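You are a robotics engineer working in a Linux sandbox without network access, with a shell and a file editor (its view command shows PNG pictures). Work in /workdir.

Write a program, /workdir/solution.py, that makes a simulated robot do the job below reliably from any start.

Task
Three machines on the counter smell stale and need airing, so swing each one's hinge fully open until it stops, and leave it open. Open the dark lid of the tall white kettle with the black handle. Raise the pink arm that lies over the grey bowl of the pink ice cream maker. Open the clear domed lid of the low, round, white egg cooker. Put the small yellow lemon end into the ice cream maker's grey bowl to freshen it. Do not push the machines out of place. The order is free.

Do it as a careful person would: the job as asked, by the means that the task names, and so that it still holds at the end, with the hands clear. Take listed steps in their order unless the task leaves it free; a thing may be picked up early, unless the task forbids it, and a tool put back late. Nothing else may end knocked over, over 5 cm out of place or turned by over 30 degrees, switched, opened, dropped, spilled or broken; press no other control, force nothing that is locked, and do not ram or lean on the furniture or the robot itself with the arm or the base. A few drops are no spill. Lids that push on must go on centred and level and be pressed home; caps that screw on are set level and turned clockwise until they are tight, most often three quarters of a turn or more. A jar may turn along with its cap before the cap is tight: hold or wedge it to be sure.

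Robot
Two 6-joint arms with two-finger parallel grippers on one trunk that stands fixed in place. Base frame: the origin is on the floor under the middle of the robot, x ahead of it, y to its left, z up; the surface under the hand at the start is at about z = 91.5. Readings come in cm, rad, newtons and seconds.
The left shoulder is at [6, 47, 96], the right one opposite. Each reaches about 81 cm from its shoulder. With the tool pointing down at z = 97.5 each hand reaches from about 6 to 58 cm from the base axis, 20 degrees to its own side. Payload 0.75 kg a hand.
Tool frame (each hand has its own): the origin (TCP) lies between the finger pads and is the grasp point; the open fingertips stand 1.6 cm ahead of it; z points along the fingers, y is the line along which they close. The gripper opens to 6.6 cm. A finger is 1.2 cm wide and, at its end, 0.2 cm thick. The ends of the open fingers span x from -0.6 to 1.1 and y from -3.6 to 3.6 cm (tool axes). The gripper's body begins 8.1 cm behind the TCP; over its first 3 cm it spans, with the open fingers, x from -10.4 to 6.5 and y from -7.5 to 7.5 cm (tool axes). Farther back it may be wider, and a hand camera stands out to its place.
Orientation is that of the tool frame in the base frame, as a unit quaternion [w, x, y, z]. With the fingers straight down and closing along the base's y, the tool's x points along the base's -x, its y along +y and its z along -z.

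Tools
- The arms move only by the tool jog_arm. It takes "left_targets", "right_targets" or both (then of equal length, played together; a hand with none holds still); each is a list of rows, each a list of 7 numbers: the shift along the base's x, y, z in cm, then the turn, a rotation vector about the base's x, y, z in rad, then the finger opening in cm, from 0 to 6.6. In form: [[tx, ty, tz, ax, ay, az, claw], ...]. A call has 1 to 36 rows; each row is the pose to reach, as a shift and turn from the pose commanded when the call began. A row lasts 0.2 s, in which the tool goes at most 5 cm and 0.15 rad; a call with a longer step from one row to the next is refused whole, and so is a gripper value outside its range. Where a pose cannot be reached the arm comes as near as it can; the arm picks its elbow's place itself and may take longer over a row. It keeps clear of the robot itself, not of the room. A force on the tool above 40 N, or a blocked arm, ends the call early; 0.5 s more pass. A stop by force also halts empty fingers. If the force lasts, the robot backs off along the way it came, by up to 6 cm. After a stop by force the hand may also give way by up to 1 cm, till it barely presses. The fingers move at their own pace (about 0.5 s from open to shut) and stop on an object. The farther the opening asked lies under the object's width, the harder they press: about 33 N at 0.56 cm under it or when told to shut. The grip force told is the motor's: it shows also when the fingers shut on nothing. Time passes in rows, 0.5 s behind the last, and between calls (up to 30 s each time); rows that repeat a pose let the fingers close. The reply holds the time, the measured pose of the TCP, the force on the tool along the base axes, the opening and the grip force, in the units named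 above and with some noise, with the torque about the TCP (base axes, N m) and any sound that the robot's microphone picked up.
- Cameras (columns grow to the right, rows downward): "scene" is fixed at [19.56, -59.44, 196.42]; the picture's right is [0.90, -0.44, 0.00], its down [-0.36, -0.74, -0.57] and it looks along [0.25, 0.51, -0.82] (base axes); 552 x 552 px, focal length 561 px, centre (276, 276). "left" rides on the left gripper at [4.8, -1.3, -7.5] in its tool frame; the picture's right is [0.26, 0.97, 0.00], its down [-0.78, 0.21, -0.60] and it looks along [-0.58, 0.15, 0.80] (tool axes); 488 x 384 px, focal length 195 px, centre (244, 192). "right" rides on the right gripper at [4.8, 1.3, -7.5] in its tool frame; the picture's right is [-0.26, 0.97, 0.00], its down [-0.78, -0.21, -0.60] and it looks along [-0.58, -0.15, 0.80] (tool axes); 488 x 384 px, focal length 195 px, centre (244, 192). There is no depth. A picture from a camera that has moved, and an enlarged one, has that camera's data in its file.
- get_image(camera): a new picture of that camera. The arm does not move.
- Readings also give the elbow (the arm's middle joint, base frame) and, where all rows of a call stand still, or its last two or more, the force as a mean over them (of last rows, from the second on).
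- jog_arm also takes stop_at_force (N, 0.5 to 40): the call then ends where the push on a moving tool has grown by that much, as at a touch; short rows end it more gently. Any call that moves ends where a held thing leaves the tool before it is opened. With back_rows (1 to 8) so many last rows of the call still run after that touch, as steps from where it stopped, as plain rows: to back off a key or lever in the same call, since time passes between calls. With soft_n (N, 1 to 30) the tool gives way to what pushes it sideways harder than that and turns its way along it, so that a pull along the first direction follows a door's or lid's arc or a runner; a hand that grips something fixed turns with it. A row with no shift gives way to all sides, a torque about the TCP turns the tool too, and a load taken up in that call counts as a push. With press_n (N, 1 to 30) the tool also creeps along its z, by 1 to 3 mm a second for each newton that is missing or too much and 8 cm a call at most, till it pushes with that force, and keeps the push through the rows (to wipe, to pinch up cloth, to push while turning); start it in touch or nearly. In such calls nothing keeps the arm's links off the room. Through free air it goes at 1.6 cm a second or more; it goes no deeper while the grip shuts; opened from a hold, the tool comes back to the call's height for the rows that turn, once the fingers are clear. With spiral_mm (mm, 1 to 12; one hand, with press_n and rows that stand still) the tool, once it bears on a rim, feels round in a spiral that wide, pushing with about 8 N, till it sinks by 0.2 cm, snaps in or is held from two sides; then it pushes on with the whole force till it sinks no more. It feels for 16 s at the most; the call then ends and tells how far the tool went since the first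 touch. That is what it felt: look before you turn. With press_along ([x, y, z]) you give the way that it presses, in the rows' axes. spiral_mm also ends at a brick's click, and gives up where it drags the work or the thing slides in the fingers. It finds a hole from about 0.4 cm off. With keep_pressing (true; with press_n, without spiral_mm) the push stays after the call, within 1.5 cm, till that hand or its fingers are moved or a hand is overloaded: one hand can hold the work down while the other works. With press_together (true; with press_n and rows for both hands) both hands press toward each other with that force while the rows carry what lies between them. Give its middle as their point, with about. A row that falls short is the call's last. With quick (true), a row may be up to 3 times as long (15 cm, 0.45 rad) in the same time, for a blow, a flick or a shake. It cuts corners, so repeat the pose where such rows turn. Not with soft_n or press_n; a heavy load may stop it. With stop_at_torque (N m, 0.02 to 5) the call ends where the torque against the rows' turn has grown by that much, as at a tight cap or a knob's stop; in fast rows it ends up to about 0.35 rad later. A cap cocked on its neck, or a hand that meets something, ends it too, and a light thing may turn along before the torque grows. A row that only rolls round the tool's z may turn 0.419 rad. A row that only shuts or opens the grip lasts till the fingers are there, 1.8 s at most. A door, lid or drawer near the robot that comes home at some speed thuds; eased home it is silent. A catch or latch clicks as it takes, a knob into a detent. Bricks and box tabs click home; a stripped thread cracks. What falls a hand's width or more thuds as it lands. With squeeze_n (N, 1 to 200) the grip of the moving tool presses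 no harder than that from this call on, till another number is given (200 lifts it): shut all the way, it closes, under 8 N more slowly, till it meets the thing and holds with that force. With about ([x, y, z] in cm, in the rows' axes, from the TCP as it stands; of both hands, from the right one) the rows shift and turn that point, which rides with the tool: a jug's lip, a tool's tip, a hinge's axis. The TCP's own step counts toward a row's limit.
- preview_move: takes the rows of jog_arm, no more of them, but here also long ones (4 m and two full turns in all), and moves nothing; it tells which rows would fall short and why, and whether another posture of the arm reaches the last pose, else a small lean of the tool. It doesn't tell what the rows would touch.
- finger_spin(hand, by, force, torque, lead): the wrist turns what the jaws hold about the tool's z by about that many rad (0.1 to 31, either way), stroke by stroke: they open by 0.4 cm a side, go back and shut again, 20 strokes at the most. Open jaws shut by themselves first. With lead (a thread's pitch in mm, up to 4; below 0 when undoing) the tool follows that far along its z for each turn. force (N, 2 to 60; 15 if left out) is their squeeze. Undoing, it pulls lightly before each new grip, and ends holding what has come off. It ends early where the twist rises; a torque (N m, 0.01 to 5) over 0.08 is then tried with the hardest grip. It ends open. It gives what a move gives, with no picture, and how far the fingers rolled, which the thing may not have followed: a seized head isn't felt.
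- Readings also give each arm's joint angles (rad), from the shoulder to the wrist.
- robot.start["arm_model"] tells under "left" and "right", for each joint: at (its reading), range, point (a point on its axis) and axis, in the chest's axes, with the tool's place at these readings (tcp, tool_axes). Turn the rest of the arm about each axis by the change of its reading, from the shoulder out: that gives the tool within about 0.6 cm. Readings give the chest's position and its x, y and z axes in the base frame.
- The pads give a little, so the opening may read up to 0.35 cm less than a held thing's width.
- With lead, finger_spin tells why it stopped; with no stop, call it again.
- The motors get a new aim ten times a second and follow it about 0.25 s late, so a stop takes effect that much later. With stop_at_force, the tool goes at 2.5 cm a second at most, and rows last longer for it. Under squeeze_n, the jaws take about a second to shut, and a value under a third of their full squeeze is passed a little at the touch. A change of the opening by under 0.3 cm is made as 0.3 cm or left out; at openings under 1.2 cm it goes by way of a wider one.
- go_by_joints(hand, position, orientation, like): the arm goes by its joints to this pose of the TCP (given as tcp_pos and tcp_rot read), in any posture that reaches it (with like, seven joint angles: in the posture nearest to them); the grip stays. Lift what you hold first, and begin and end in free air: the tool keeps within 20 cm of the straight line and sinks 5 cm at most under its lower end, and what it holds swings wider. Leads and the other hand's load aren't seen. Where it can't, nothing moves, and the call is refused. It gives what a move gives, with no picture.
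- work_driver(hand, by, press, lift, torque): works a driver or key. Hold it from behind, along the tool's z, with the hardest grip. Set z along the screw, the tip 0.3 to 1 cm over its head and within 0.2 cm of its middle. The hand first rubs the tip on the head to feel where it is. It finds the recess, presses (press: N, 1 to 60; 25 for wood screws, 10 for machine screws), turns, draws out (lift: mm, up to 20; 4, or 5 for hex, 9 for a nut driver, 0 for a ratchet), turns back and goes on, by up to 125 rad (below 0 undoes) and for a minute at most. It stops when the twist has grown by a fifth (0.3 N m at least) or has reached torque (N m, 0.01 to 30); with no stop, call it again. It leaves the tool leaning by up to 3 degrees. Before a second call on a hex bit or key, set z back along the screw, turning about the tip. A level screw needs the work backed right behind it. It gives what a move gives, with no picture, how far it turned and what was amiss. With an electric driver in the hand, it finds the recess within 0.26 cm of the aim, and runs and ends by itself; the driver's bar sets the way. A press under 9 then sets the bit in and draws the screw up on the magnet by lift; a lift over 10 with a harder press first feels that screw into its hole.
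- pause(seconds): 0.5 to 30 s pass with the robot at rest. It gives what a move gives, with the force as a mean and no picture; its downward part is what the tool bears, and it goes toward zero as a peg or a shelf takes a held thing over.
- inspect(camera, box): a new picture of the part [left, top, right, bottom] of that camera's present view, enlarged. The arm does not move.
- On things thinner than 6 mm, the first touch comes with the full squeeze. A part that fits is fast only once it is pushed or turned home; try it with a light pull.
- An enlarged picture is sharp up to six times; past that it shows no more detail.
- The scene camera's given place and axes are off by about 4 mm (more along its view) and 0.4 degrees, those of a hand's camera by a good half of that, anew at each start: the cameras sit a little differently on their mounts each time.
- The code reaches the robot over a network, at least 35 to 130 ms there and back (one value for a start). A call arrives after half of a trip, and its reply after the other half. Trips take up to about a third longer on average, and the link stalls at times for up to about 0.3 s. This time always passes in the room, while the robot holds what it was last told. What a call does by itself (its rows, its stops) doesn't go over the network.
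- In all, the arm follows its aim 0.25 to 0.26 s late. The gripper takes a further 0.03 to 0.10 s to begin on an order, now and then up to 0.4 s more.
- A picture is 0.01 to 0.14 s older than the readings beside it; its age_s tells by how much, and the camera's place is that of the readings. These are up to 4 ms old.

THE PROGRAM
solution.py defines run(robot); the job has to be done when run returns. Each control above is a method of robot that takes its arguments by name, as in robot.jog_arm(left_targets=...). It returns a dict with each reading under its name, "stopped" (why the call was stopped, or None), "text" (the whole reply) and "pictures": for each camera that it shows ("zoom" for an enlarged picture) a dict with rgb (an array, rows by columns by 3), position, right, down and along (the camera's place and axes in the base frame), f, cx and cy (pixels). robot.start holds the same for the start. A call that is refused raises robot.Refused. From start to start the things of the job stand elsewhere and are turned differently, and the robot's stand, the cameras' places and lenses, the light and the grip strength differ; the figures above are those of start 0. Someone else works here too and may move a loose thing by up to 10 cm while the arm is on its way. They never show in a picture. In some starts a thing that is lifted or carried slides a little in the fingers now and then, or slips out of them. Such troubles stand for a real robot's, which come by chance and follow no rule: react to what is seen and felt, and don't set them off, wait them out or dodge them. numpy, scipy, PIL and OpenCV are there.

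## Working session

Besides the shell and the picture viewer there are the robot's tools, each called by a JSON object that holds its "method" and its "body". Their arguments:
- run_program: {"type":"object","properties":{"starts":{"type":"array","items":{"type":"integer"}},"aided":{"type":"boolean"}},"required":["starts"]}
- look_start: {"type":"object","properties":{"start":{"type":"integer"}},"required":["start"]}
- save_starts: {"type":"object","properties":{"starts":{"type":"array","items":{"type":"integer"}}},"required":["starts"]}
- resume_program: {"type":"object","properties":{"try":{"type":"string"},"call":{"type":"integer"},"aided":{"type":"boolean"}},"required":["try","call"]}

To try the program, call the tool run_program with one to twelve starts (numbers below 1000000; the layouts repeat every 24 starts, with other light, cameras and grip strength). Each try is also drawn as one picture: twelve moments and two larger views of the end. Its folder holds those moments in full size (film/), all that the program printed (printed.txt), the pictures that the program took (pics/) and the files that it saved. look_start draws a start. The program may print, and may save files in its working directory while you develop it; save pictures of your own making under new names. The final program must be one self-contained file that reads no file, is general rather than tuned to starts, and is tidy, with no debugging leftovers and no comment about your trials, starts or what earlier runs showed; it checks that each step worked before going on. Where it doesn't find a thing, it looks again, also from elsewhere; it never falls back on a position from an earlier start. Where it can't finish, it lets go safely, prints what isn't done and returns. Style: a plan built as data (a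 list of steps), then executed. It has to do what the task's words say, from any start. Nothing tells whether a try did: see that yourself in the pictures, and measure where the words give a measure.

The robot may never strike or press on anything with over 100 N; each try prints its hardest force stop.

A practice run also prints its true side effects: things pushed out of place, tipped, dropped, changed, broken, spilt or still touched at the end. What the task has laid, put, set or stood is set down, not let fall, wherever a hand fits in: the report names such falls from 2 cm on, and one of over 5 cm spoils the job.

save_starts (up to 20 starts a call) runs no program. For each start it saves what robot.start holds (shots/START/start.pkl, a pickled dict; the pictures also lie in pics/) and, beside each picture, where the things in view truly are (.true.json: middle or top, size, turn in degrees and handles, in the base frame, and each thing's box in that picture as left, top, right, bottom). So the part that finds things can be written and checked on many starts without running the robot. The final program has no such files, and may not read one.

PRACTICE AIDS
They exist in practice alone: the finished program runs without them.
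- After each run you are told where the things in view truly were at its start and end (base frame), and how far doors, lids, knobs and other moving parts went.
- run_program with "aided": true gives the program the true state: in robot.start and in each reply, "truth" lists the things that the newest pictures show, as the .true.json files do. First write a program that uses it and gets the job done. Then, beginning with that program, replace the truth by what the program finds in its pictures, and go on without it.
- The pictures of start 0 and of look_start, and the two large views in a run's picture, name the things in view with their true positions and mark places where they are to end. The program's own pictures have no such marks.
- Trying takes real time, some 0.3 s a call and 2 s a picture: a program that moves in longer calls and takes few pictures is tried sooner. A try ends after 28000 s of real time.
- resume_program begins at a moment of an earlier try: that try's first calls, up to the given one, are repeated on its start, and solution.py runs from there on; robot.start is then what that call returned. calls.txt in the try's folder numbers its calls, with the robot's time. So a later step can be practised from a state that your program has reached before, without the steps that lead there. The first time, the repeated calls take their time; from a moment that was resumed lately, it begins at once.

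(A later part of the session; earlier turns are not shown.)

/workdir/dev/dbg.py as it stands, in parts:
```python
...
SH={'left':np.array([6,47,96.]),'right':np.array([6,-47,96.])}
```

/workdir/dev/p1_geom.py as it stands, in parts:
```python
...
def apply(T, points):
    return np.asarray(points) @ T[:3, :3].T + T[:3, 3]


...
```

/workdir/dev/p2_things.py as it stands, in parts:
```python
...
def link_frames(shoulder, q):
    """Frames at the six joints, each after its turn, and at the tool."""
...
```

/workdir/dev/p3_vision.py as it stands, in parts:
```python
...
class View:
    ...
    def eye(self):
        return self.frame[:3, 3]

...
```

View /workdir/view/z21.png

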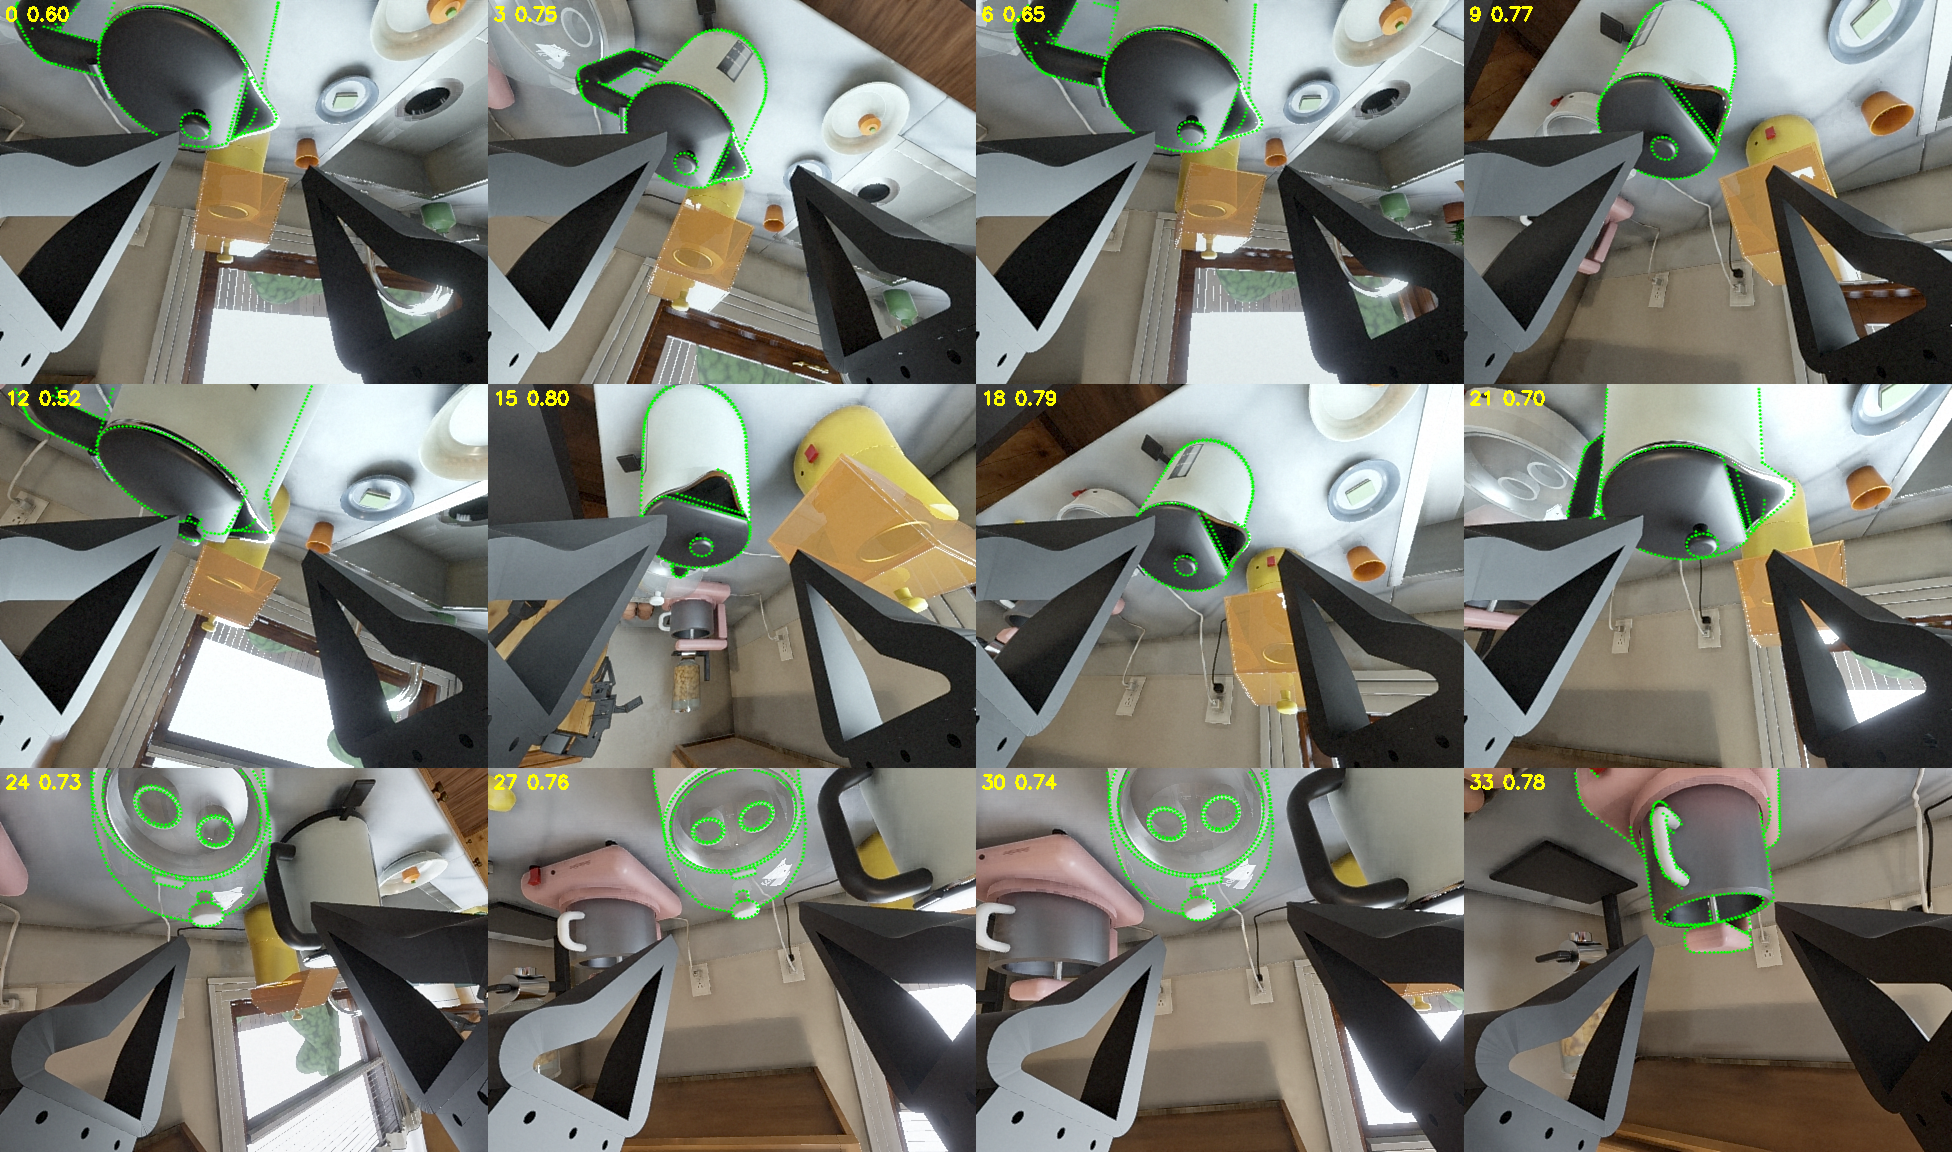

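```bash
cd /workdir/dev; cat > t2.py <<'E'
exec(open('p1_geom.py').read()+open('p2_things.py').read()+open('p3_vision.py').read()+open('dbg.py').read())
def jac(S,q):
    F=link_frames(S,q);p=F[-1][:3,3];ax=[F[0][:3,2],F[1][:3,1],F[2][:3,1],F[3][:3,0],F[4][:3,1],F[5][:3,0]]
    return np.array([np.r_[np.cross(a,p-f[:3,3]),a] for a,f in zip(ax,F)]).T,ax,F
def grav(S,q):
    J,ax,F=jac(S,q)
    M=[(1,.8,apply(F[1],(2,0,20))),(2,.32,apply(F[2],(10,0,0))),(3,.41,apply(F[3],(-5,0,0))),(4,.115,apply(F[4],(4,0,1))),(5,.65,apply(F[6],(-1.2,0,-10.5)))]
    return np.array([sum(m*9.81*np.cross(c-F[j][:3,3],-Z)@ax[j]/100 for k,m,c in M if k>=j) for j in range(6)])
if __name__=='__main__':
  for s in(21,2):
    E=pickle.load(open(f'err{s}.pkl','rb'))
    for side in('left','right'):
        D=[e for e in E if e['side']==side];print(s,side)
        rows=[]
        for e in D:
            J=jac(SH[side],e['q'])[0];dq=np.linalg.solve(J,e['d'])
            rows.append(dq)
        W=np.diag([1/.1]*3+[1/np.radians(.4)]*3)
        for name in('off','off+cam','off+cam+grav','off+cam+sign','off+cam+dir','all'):
            A=[];b=[]
            for e in D:
                J=jac(SH[side],e['q'])[0];g=grav(SH[side],e['q']);R=e['T'][:3,:3]
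                C=np.zeros((6,6));C[:3,:3]=R;C[3:,3:]=R
                cols=[J*.03];
                if name!='off':cols.append(C*np.r_[[.2]*3,[.005]*3])
                if 'grav' in name or name=='all':cols.append(J*g*[0,.005,.005,.05,.05,.05])
                if 'sign' in name or name=='all':cols.append(J*np.tanh(g/.02)*.01)
                if 'dir' in name or name=='all':cols.append(J*np.sign(e['dq'])*.01)
                A.append(W@np.hstack(cols));b.append(W@e['d'])
            A=np.vstack(A);b=np.hstack(b);x=np.linalg.solve(A.T@A+np.eye(A.shape[1]),A.T@b);r=(b-A@x).reshape(-1,6)
            print('  ',name,'rms',r.std(0)*[.1,.1,.1,.4,.4,.4],'off',np.degrees(x[:6]*.03),x[6:9]*.2, x[12:])
E
python3 t2.py
```

```text
21 left
   off rms [0.28 0.18 0.28 1.09 1.02 1.08] off [ 2.66  1.71 -1.72 -3.46  3.74 -2.39] [] []
   off+cam rms [0.27 0.15 0.27 1.   0.95 1.03] off [ 2.35  1.84 -1.48 -3.27  4.37 -2.64] [-0.39  0.13 -0.18] []
   off+cam+grav rms [0.27 0.15 0.24 0.88 0.93 1.  ] off [ 2.51  2.69 -1.72 -3.58  4.55 -2.57] [-0.19  0.1  -0.42] [ 0.   -0.51  0.54 -1.05 -1.09 -0.45]
   off+cam+sign rms [0.27 0.14 0.27 0.96 0.96 1.05] off [ 2.36  1.68 -1.35 -3.32  3.84 -2.6 ] [-0.34  0.13 -0.19] [ 0.    0.33 -0.26 -0.25  0.75 -0.98]
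   off+cam+dir rms [0.26 0.18 0.23 1.03 0.94 1.04] off [ 2.28  1.81 -1.31 -3.23  4.18 -2.73] [-0.41  0.19 -0.22] [ 0.01 -0.24 -0.05  0.12  0.12  0.  ]
   all rms [0.26 0.17 0.21 0.86 0.93 1.04] off [ 2.48  2.36 -1.07 -3.67  3.8  -2.57] [-0.2   0.15 -0.51] [ 0.   -0.5   0.29 -1.25 -1.05 -0.1   0.    0.46 -0.21  0.    0.74 -0.85 -0.03 -0.27 -0.28 -0.2  -0.04  0.18]
21 right
   off rms [0.18 0.16 0.14 0.33 0.49 0.38] off [ 0.73 -0.01  0.18 -1.62  0.05 -0.51] [] []
   off+cam rms [0.1  0.16 0.15 0.32 0.45 0.36] off [ 0.89  0.36 -0.05 -1.61  0.23 -0.36] [ 0.03 -0.18 -0.19] []
   off+cam+grav rms [0.1  0.16 0.13 0.34 0.43 0.36] off [ 0.86  0.63  0.47 -1.57  0.14 -0.4 ] [ 0.02 -0.18 -0.2 ] [ 0.   -0.19 -0.53  0.03  0.18  0.11]
   off+cam+sign rms [0.11 0.15 0.15 0.35 0.44 0.35] off [ 0.88  0.33 -0.06 -1.6   0.16 -0.36] [ 0.05 -0.18 -0.19] [ 0.    0.06 -0.01 -0.12  0.05  0.22]
   off+cam+dir rms [0.1  0.15 0.14 0.34 0.43 0.39] off [ 0.88  0.35 -0.1  -1.6   0.26 -0.37] [ 0.04 -0.17 -0.15] [ 0.16 -0.06 -0.02  0.23 -0.13  0.1 ]
   all rms [0.1  0.15 0.13 0.36 0.43 0.39] off [ 0.86  0.51  0.57 -1.59  0.26 -0.38] [ 0.04 -0.16 -0.16] [ 0.   -0.16 -0.7   0.15  0.02 -0.    0.    0.1   0.11 -0.19  0.05  0.21  0.15 -0.05 -0.03  0.26 -0.18  0.09]
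2 left
   off rms [0.13 0.22 0.19 0.51 0.65 0.81] off [-2.02  1.81 -1.63  5.75  0.95 -6.6 ] [] []
   off+cam rms [0.16 0.18 0.18 0.51 0.64 0.81] off [-2.15  1.52 -0.9   5.79  0.66 -6.6 ] [-0.24  0.05 -0.11] []
   off+cam+grav rms [0.14 0.19 0.13 0.51 0.61 0.81] off [-2.09  2.19 -1.89  5.75  1.09 -6.54] [-0.26  0.01 -0.14] [ 0.   -0.42  0.91  0.04 -0.41 -0.08]
   off+cam+sign rms [0.16 0.18 0.18 0.51 0.64 0.8 ] off [-2.15  1.38 -0.82  5.76  0.55 -6.59] [-0.22  0.06 -0.12] [ 0.    0.27 -0.16 -0.11  0.11 -0.08]
   off+cam+dir rms [0.15 0.19 0.15 0.53 0.63 0.74] off [-2.24  1.68 -1.22  5.95  0.87 -6.66] [-0.21  0.07 -0.09] [-0.11  0.03  0.32 -0.13  0.13 -0.41]
   all rms [0.14 0.19 0.13 0.53 0.61 0.75] off [-2.12  2.03 -1.75  5.83  1.09 -6.54] [-0.22  0.01 -0.12] [ 0.   -0.39  0.74  0.21 -0.39 -0.07  0.    0.39 -0.34 -0.21  0.21 -0.05 -0.1   0.05  0.14 -0.08  0.   -0.4 ]
2 right
   off rms [0.14 0.11 0.15 0.37 0.49 0.53] off [ 1.75 -0.05  0.06 -4.1  -0.17  1.05] [] []
   off+cam rms [0.13 0.11 0.14 0.29 0.48 0.49] off [ 1.66  0.11  0.04 -3.84 -0.03  0.91] [-0.06  0.01 -0.12] []
   off+cam+grav rms [0.12 0.11 0.13 0.27 0.5  0.49] off [ 1.65  0.18  0.53 -3.86  0.01  0.89] [-0.12  0.02 -0.12] [ 0.   -0.06 -0.45  0.17  0.1   0.21]
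   off+cam+sign rms [0.13 0.11 0.14 0.3  0.48 0.48] off [ 1.66  0.1   0.03 -3.84 -0.02  0.92] [-0.06  0.01 -0.12] [0.   0.02 0.01 0.   0.   0.45]
   off+cam+dir rms [0.13 0.1  0.14 0.3  0.47 0.5 ] off [ 1.66  0.1   0.03 -3.84 -0.01  0.91] [-0.05  0.02 -0.1 ] [ 0.09 -0.03 -0.04  0.14 -0.12  0.06]
   all rms [0.12 0.1  0.12 0.3  0.5  0.5 ] off [ 1.65  0.14  0.58 -3.88  0.14  0.91] [-0.1   0.03 -0.09] [ 0.   -0.05 -0.58  0.32 -0.05 -0.02  0.    0.03  0.11 -0.2   0.03  0.52  0.1  -0.05 -0.06  0.26 -0.2   0.06]
```

```bash
cd /workdir; ls; ls dev runs; cat dev/p1_geom.py
```

```text
dev
pics
runs
shots
solution.py
start0
view
dev:
dbg.py
e1.py
e2.py
e3.py
err2.pkl
err21.pkl
lib0.py
mfit.py
mont.py
o2.txt
o21.txt
p1_geom.py
p2_things.py
p3_vision.py
show.py
t.py
t2.py
table.py
util.py

runs:
003_start3
003_start5
003_start7
004_start3
005_start3
006_start21
007_start2
007_start21
from dataclasses import dataclass, field, replace

import cv2
import numpy as np
from scipy.ndimage import map_coordinates
from scipy.spatial import ConvexHull
from scipy.spatial.transform import Rotation

# ---------------------------------------------------------------- geometry
# Lengths are in cm. A pose is a 4 x 4 matrix. Angles are in degrees, except
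# for joint angles and rotation vectors.

X, Y, Z = np.eye(3)


def unit(v):
    return v / np.linalg.norm(v, axis=-1, keepdims=True)


def pose(position=(0, 0, 0), rotvec=(0, 0, 0)):
    T = np.eye(4)
    T[:3, :3] = Rotation.from_rotvec(rotvec).as_matrix()
    T[:3, 3] = position
    return T


def turn(axis, degrees, about=(0, 0, 0)):
    T = pose(rotvec=axis * np.radians(degrees))
    T[:3, 3] = about - T[:3, :3] @ about
    return T


def inverse(T):
    return np.linalg.inv(T)


def apply(T, points):
    return np.asarray(points) @ T[:3, :3].T + T[:3, 3]


def rotvec_of(T):
    return Rotation.from_matrix(T[:3, :3]).as_rotvec()


def difference(A, B):
    """Shift and rotation vector that take pose B to pose A."""
    return np.r_[A[:3, 3] - B[:3, 3], rotvec_of(A[:3, :3] @ B[:3, :3].T)]


def nudged(T, step):
    """Pose T after a shift and a turn about its own origin."""
    out = pose(rotvec=step[3:]) @ T
    out[:3, 3] = T[:3, 3] + step[:3]
    return out


def aimed(position, heading, pitch, roll=0):
    """Tool pose whose fingers point along heading, pitch below the level."""
    return pose(position) @ turn(Z, heading) @ turn(Y, 90 + pitch) @ turn(Z, roll)


def lathe(*profile, at=(0, 0, 0), sides=40):
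    """Corners of an upright turned shape with the given (radius, height) profile."""
    around = np.arange(sides) * 2 * np.pi / sides
    return np.array([(r * np.cos(a), r * np.sin(a), z) for r, z in profile for a in around]) + at


def block(low, high, rounding=0.0):
    """Corners of a box with rounded edges."""
    low, high = np.array(low, float), np.array(high, float)
    steps = np.linspace(0, np.pi / 2, 4 if rounding else 1)
    octant = np.array([(np.cos(e) * np.cos(a), np.cos(e) * np.sin(a), np.sin(e)) for e in steps for a in steps])
    corner = (high - low) / 2 - rounding + rounding * octant
    return np.vstack([(low + high) / 2 + corner * (i, j, k) for i in (-1, 1) for j in (-1, 1) for k in (-1, 1)])


def rod(a, b, radius):
    ball = lathe(*[(radius * np.cos(e), radius * np.sin(e)) for e in np.linspace(-1.4, 1.4, 7)], sides=12)
    return np.vstack([ball + a, ball + b])


class Piece:
    """A convex part of a thing. Flat pieces are mere marks: they hide nothing."""

    def __init__(self, name, corners, tone=None, swings=False, clear=False, drawn=True):
        self.name, self.tone, self.swings, self.clear, self.drawn = name, tone, swings, clear, drawn
        self.corners = np.array(corners, float)
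        self.centre = self.corners.mean(0)
        self.radius = np.linalg.norm(self.corners - self.centre, axis=1).max()
        self.flat = np.linalg.matrix_rank(self.corners - self.centre, 1e-3) < 3
        if not self.flat:
            self.planes = np.unique(ConvexHull(self.corners).equations.round(4), axis=0)

    def distance(self, points):
        return (points @ self.planes[:, :3].T + self.planes[:, 3]).max(-1)

    def hides(self, points, eye):
        height = points @ self.planes[:, :3].T + self.planes[:, 3] + 0.06
        slope = (eye - points) @ self.planes[:, :3].T
        crossing = -height / np.where(slope == 0, 1e-9, slope)
        enters = np.where(slope < 0, crossing, 0).max(1, initial=0)
        return enters < np.where(slope >= 0, crossing, 1).min(1, initial=1)
```

```bash
cd /workdir; cat dev/p2_things.py; cat dev/p3_vision.py
```

```text
# ------------------------------------------------------------------ things
# A machine's own frame stands on the counter under its round middle, with x
# toward the hinge and y along it, so that a lid opens by turning about +y.

@dataclass(frozen=True)
class Shape:
    name: str
    pieces: tuple
    hinge: tuple = (0, 0, 0)
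    handle: tuple = (0, 0, 0)
    travel: float = 0


def knob(x, radius, bottom, top):
    return lathe((radius - 0.3, bottom), (radius, bottom + 0.25), (radius, top - 0.4),
                 (radius - 0.15, top - 0.15), (radius - 0.5, top), at=(x, 0, 0), sides=24)


def bent_rod(name, tone, radius, *path):
    return [Piece(name, rod((a[0], 0, a[1]), (b[0], 0, b[1]), radius), tone) for a, b in zip(path, path[1:])]


KETTLE = Shape("kettle", hinge=(6.2, 0, 19.9), handle=(-1.3, 0, 22.2), travel=82, pieces=(
    Piece("foot", lathe((7.8, 0.3), (7.8, 1.5)), "dark"),
    Piece("body", lathe((7.8, 1.6), (6.9, 10), (5.9, 19.6)), "white"),
    Piece("spout", [(-7.8, -0.5, 19.6), (-7.8, 0.5, 19.6), (-4.6, 3.4, 19.6), (-4.6, -3.4, 19.6), (-5.5, 0, 15)]),
    Piece("switch", block((-1, -1, 1.7), (1, 1, 2.7)) + (5.6, -9.9, 0), drawn=False),
    *bent_rod("handle", "dark", 1.15, (6, 17.9), (10.2, 17.8), (12.1, 15.5), (12.4, 5.9), (7, 5)),
    Piece("lid", lathe((5.85, 19.7), (5.85, 19.95), (5.25, 20.3), (2.5, 20.9)).clip((-4.1, -9, 0)), "dark", True),
    Piece("stem", lathe((0.45, 20.8), (0.45, 21.9), at=(-1.3, 0, 0), sides=16), "dark", True),
    Piece("knob", knob(-1.3, 1.1, 21.75, 22.75), "dark", True)))

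COOKER = Shape("egg cooker", hinge=(8.8, 0, 7.8), handle=(-2, 0, 17.7), travel=100, pieces=(
    Piece("body", lathe((7.9, 0.5), (8.4, 1.4), (8.0, 7.6)), "white"),
    Piece("well", lathe((7.35, 7.61))),
    *[Piece("cup", lathe((r, 6.2), at=(0, y, 0), sides=24)) for y in (-3, 3) for r in (1.75, 2.05)],
    Piece("mount", block((7.9, -2, 5.6), (9.8, 2, 7.9), 0.3), "white"),
    Piece("switch", block((-9.1, -0.8, 1.8), (-8, 0.8, 3.6), 0.1), "red"),
    Piece("lid", lathe((8.05, 7.7), (7.9, 10), (7.2, 12.6), (5.5, 14.8), (3, 16.1), (1, 16.4)), None, True, True),
    Piece("stem", lathe((0.6, 15.9), (0.6, 17.3), at=(-2, 0, 0), sides=16), "white", True),
    Piece("knob", knob(-2, 1.38, 17.2, 18.4), "white", True)))

MAKER = Shape("ice cream maker", hinge=(11, 0, 20), handle=(-3.5, 0, 20.6), travel=95, pieces=(
    Piece("base", block((-10, -10, 0.5), (12, 10, 6), 1.9), "pink"),
    Piece("collar", lathe((8.6, 5.5), (8.6, 7.2)), "pink"),
    Piece("bowl", lathe((7.5, 6), (7.5, 16.9)), "grey"),
    Piece("well", lathe((6.3, 17.0))),
    Piece("column", block((8.8, -2.8, 5.6), (12, 2.8, 18.9), 0.6), "pink"),
    Piece("switch", block((-10.9, -6.1, 2.4), (-9.8, -4.3, 4.4), 0.1), "red"),
    *bent_rod("handle", "white", 0.6, (-7.5, 15.6), (-10, 15.4), (-10.6, 14.2), (-10.6, 11.6), (-10, 10.4), (-7.5, 10.2)),
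    Piece("lid", block((-5, -2.6, 19.2), (12, 2.6, 22), 1.0), "pink", True),
    Piece("shaft", block((-0.4, -0.4, 11.5), (0.4, 0.4, 19.2)), "white", True),
    Piece("blade", [(x, side * y, z) for x in (-0.15, 0.15) for side in (-1, 1)
                    for y, z in ((3.56, 12.5), (3.56, 10.2), (1.75, 7.75))], None, True)))

LEMON = Shape("lemon end", pieces=(
    Piece("peel", lathe((2, 0), (1.85, 0.7), (1.35, 1.5), (0.45, 2.2), sides=24), "yellow"),))


@dataclass(frozen=True)
class Thing:
    """A shape at a place, with its hinge at an angle."""
    shape: Shape
    frame: np.ndarray
    angle: float = 0

    @property
    def lid_frame(self):
        return self.frame @ turn(Y, self.angle, self.shape.hinge)

    def placed(self):
        """Each piece with the pose of its frame."""
        lid = self.lid_frame
        return [(piece, lid if piece.swings else self.frame) for piece in self.shape.pieces]


# --------------------------------------------------------------- the robot

def finger_pieces(side):
    blade = [(-0.5, 0, 1.6), (0.7, 0, 1.6), (-0.5, 0.2, 1.6), (0.7, 0.2, 1.6), (3.0, 0, -5.1), (3.0, 2.2, -5.1),
             (2.5, 0, -6.1), (2.5, 2.3, -6.1), (-1.6, 0, -6.1), (-1.6, 2.3, -6.1)]
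    return [Piece("finger", np.multiply(blade, (1, side, 1))),
            Piece("slide", block((-1.6, -0.3, -8.2), (2.3, 2.3, -6.1)) * (1, side, 1))]


FINGERS = {side: finger_pieces(side) for side in (-1, 1)}
PALM = (Piece("rail", block((-2.2, -7.5, -10.6), (1.9, 7.5, -8.1))),
        Piece("motor", block((-3.5, -2.3, -15), (2.2, 2.3, -10.4))),
        Piece("block", apply(pose((-8.5, 0, -11.8)) @ turn(Y, 25), block((-2.2, -2.2, -1.3), (2.2, 2.2, 1.3)))),
        Piece("bracket", block((-7, -1, -13.5), (-3, 1, -11))))
LENS = {side: Piece("lens", apply(pose((5.3, 1.4 * side, -8.2)) @ turn(Y, -36), block([-0.9] * 3, [0.9] * 3)))
        for side in (-1, 1)}

UPPER_ARM, FOREARM, HAND = np.array([6.0, 0, 30]), 30.0, 20.0
JOINT_RANGE = np.array([(-3.05, 3.05), (-1.81, 1.22), (0.2, 3.1), (-3.05, 3.05), (-1.83, 2.19), (-3.05, 3.05)])


def gripper_pieces(T, opening):
    return [(piece, T @ pose((0, side * opening / 2, 0))) for side in FINGERS for piece in FINGERS[side]] + \
           [(piece, T) for piece in PALM]


def link_frames(shoulder, q):
    """Frames at the six joints, each after its turn, and at the tool."""
    waist = pose(shoulder, Z * q[0])
    upper = waist @ pose(rotvec=Y * q[1])
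    fore = upper @ pose(UPPER_ARM, Y * (q[2] - np.pi / 2))
    rolled = fore @ pose(X * FOREARM, X * q[3])
    bent = rolled @ pose(rotvec=Y * q[4])
    hand = bent @ pose(rotvec=X * q[5])
    return waist, upper, fore, rolled, bent, hand, hand @ pose(X * HAND, Y * np.pi / 2)


def joints_for(shoulder, T):
    """Joint angles for a tool pose, elbow up and wrist bent forward; None if out of reach."""
    wrist = T[:3, 3] - HAND * T[:3, 2] - shoulder
    span, upper = np.linalg.norm(wrist), np.linalg.norm(UPPER_ARM)
    if not 10 < span < upper + FOREARM:
        return None
    rise = np.arcsin(wrist[2] / span)
    lift = rise + np.arccos((upper ** 2 + span ** 2 - FOREARM ** 2) / (2 * upper * span))
    dip = np.arccos((FOREARM ** 2 + span ** 2 - upper ** 2) / (2 * FOREARM * span)) - rise
    waist, lean = np.arctan2(wrist[1], wrist[0]), np.arctan2(UPPER_ARM[2], UPPER_ARM[0]) - lift
    M = (pose(rotvec=-Y * dip) @ pose(rotvec=-Z * waist) @ T @ turn(Y, -90))[:3, :3]
    return np.array([waist, lean, dip - lean + np.pi / 2, np.arctan2(M[1, 0], -M[2, 0]),
                     np.arccos(np.clip(M[0, 0], -1, 1)), np.arctan2(M[0, 1], M[0, 2])])


# ------------------------------------------------------------------ vision

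class View:
    """A picture, its camera, and the pieces that may stand in its way."""

    def __init__(self, picture, blockers=()):
        self.rgb, self.blockers = np.asarray(picture["rgb"], np.float32), list(blockers)
        self.f, self.centre = picture["f"], np.array([picture["cx"], picture["cy"]])
        self.size = np.array(self.rgb.shape[1::-1])
        axes = np.column_stack([picture[k] for k in ("right", "down", "along")])
        self.frame = pose(picture["position"], rotvec_of(axes))
        self.soft = cv2.GaussianBlur(np.sqrt(self.rgb + 8), (0, 0), 1.0)
        gy, gx = np.gradient(self.soft, axis=(0, 1))
        xx, yy, xy = (gx * gx).sum(2), (gy * gy).sum(2), (gx * gy).sum(2)
        self.grain = np.dstack([xx - yy, 2 * xy]) / (xx + yy + 0.15 ** 2)[..., None]

    @property
    def eye(self):
        return self.frame[:3, 3]

    def depth(self, points):
        return (points - self.eye) @ self.frame[:3, 2]

    def project(self, points):
        local = (points - self.eye) @ self.frame[:3, :3]
        return self.centre + self.f * local[..., :2] / np.maximum(local[..., 2:], 0.2)

    def onto_level(self, pixels, z):
        rays = np.concatenate([(pixels - self.centre) / self.f, np.ones_like(pixels[..., :1])], -1)
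        rays = rays @ self.frame[:3, :3].T
        return self.eye + rays * (z - self.eye[2]) / rays[..., 2:]

    def shows(self, pixels):
        return ((pixels > 2) & (pixels < self.size - 2)).all(-1)

    def lookup(self, image, pixels):
        index = np.clip(pixels, 0, self.size - 1).astype(int)
        return image[index[..., 1], index[..., 0]]

    def unhidden(self, points, blockers):
        seen = self.shows(self.project(points))
        rays = unit(points - self.eye)
        for piece, T in blockers:
            if piece.flat or piece.clear:
                continue
            near = seen & (np.linalg.norm(np.cross(rays, apply(T, piece.centre) - self.eye), axis=1) < piece.radius)
            if near.any():
                back = inverse(T)
                seen[near] = ~piece.hides(apply(back, points[near]), apply(back, self.eye))
        return seen

    def outline(self, thing, spacing=4, blocked=True):
        """Visible outline points of a thing, their normals in the picture, and which of them swing."""
        placed, found = thing.placed(), [(np.zeros((0, 3)), np.zeros((0, 2)), np.zeros(0, bool))]
        for piece, T in placed:
            corners = apply(T, piece.corners)
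            corners = corners[self.depth(corners) > 0.5]
            if not piece.drawn or len(corners) < 3:
                continue
            pixels = self.project(corners)
            a = cv2.convexHull(pixels.astype(np.float32), returnPoints=False)[:, 0]
            b = np.roll(a, -1)
            sides = pixels[b] - pixels[a]
            lengths = np.linalg.norm(sides, axis=1) + 1e-9
            starts = np.r_[0, np.cumsum(lengths)]
            along = np.arange(spacing / 2, starts[-1], spacing)
            k = np.searchsorted(starts, along) - 1
            points = corners[a[k]] + (corners[b[k]] - corners[a[k]]) * ((along - starts[k]) / lengths[k])[:, None]
            others = [p for p in placed if p[0] is not piece and not (piece.name == "cup" and p[0].name == "body")]
            seen = self.unhidden(points, others + (self.blockers if blocked else []))
            normals = sides[k, ::-1] * (1, -1) / lengths[k, None]
            found.append((points[seen], normals[seen], np.full(seen.sum(), piece.swings)))
        return [np.concatenate(column) for column in zip(*found)]

    def agreement(self, pixels, normals, blur=0):
        """Mean, over the last axis of points, of how well the picture's edges run along an outline."""
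        grain = self.lookup(cv2.GaussianBlur(self.grain, (0, 0), blur) if blur else self.grain, pixels)
        along = grain[..., 0] * (normals[:, 0] ** 2 - normals[:, 1] ** 2) + grain[..., 1] * 2 * normals.prod(1)
        return (along * self.shows(pixels)).sum(-1) / max(len(normals), 1)

    def edge_offsets(self, pixels, normals, reach):
        """Distance along each normal to the likeliest edge, and its weight."""
        steps = np.arange(-reach - 1, reach + 1.01, 0.5)
        line = pixels[:, None] + normals[:, None] * steps[:, None] - 0.5
        colours = np.stack([map_coordinates(self.soft[..., c], [line[..., 1], line[..., 0]], order=1, mode="nearest")
                            for c in range(3)], -1)
        slope = np.linalg.norm(np.gradient(colours, axis=1), axis=2)
        before, middle, after = slope[:, :-2], slope[:, 1:-1], slope[:, 2:]
        peaks = np.where((middle >= before) & (middle > after), middle, 0)
        best = np.arange(len(pixels)), np.argmax(np.sqrt(peaks) * np.exp(-(steps[1:-1] / reach) ** 2), 1)
        fine = 0.25 * (after - before)[best] / np.maximum((2 * middle - before - after)[best], 1e-6)
        return steps[1:-1][best[1]] + fine.clip(-0.25, 0.25), np.minimum(peaks[best] / 0.12, 1) ** 2


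@dataclass
class Fit:
    thing: Thing
    step: np.ndarray
    spread: np.ndarray
    score: float
    count: int


def displaced(thing, step, about):
    """The thing after a shift, a turn about a point, and a swing of its hinge (all in step)."""
    motion = pose(about + step[:3], step[3:6]) @ pose(-about)
    return replace(thing, frame=motion @ thing.frame, angle=thing.angle + step[6])


def outline_motion(view, thing, about, spacing):
    """Outline pixels, their normals, and how they move with each part of a step."""
    points, normals, swings = view.outline(thing, spacing)
    arm = points - apply(thing.frame, thing.shape.hinge)
    moves = [np.tile(axis, (len(points), 1)) for axis in (X, Y, Z)] + \
            [np.cross(axis, points - about) for axis in (X, Y, Z)] + \
            [np.radians(np.cross(thing.frame[:3, 1], arm)) * swings[:, None]]
    pixels = view.project(points)
    return pixels, normals, np.stack([(view.project(points + 1e-4 * m) - pixels) / 1e-4 for m in moves], -1)


def refine(view, thing, about, spread, step, reaches=(7, 5, 4, 3, 2.5, 2.5)):
    """Pull the outline onto the picture's edges, weighed against the expected spread of the step."""
    prior = np.linalg.inv(spread)
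    for reach in reaches:
        pixels, normals, motion = outline_motion(view, displaced(thing, step, about), about, 4)
        if len(pixels) < 12:
            return Fit(thing, np.zeros(7), spread, 0.0, 0)
        offsets, strength = view.edge_offsets(pixels, normals, reach)
        J, change = np.einsum("ni,nij->nj", normals, motion), np.zeros(7)
        for _ in range(4):
            weight = 0.25 * strength / (1 + ((offsets - J @ change) / (0.35 * reach)) ** 2)
            certainty = J.T @ (J * weight[:, None]) + prior
            change = np.linalg.solve(certainty, J.T @ (weight * offsets) - prior @ step)
        step = step + change
    score = np.mean(strength * np.exp(-(offsets - J @ change) ** 2 / 2))
    return Fit(displaced(thing, step, about), step, np.linalg.inv(certainty), score, len(pixels))


def fit(view, thing, about, spread, tries=3):
    """The likeliest displacement of a thing from where it is expected in a view."""
    pixels, normals, motion = outline_motion(view, thing, about, 7)
    if len(pixels) < 8:
        return Fit(thing, np.zeros(7), spread, 0.0, 0)
    steps = np.random.default_rng(0).normal(size=(4000, 7)) @ np.linalg.cholesky(spread).T * 1.3
    shifts = np.einsum("nij,kj->kni", motion, steps)
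    merit = view.agreement(pixels + shifts, normals, blur=2)
    fits = [refine(view, thing, about, spread, np.zeros(7))]
    for _ in range(tries):
        k = merit.argmax()
        fits.append(refine(view, thing, about, spread, steps[k]))
        merit[np.linalg.norm(shifts - shifts[k], axis=2).mean(1) < 5] = -1
    return max(fits, key=lambda f: f.score - 0.002 * f.step @ np.linalg.solve(spread, f.step))


def spread_of(shift, tilt, swing=0.0):
    """Covariance of a step from its deviations: shift in cm, tilt and swing in degrees."""
    return np.diag(np.r_[np.ones(3) * shift, np.radians(np.ones(3) * tilt), swing] ** 2 + 1e-10)
```

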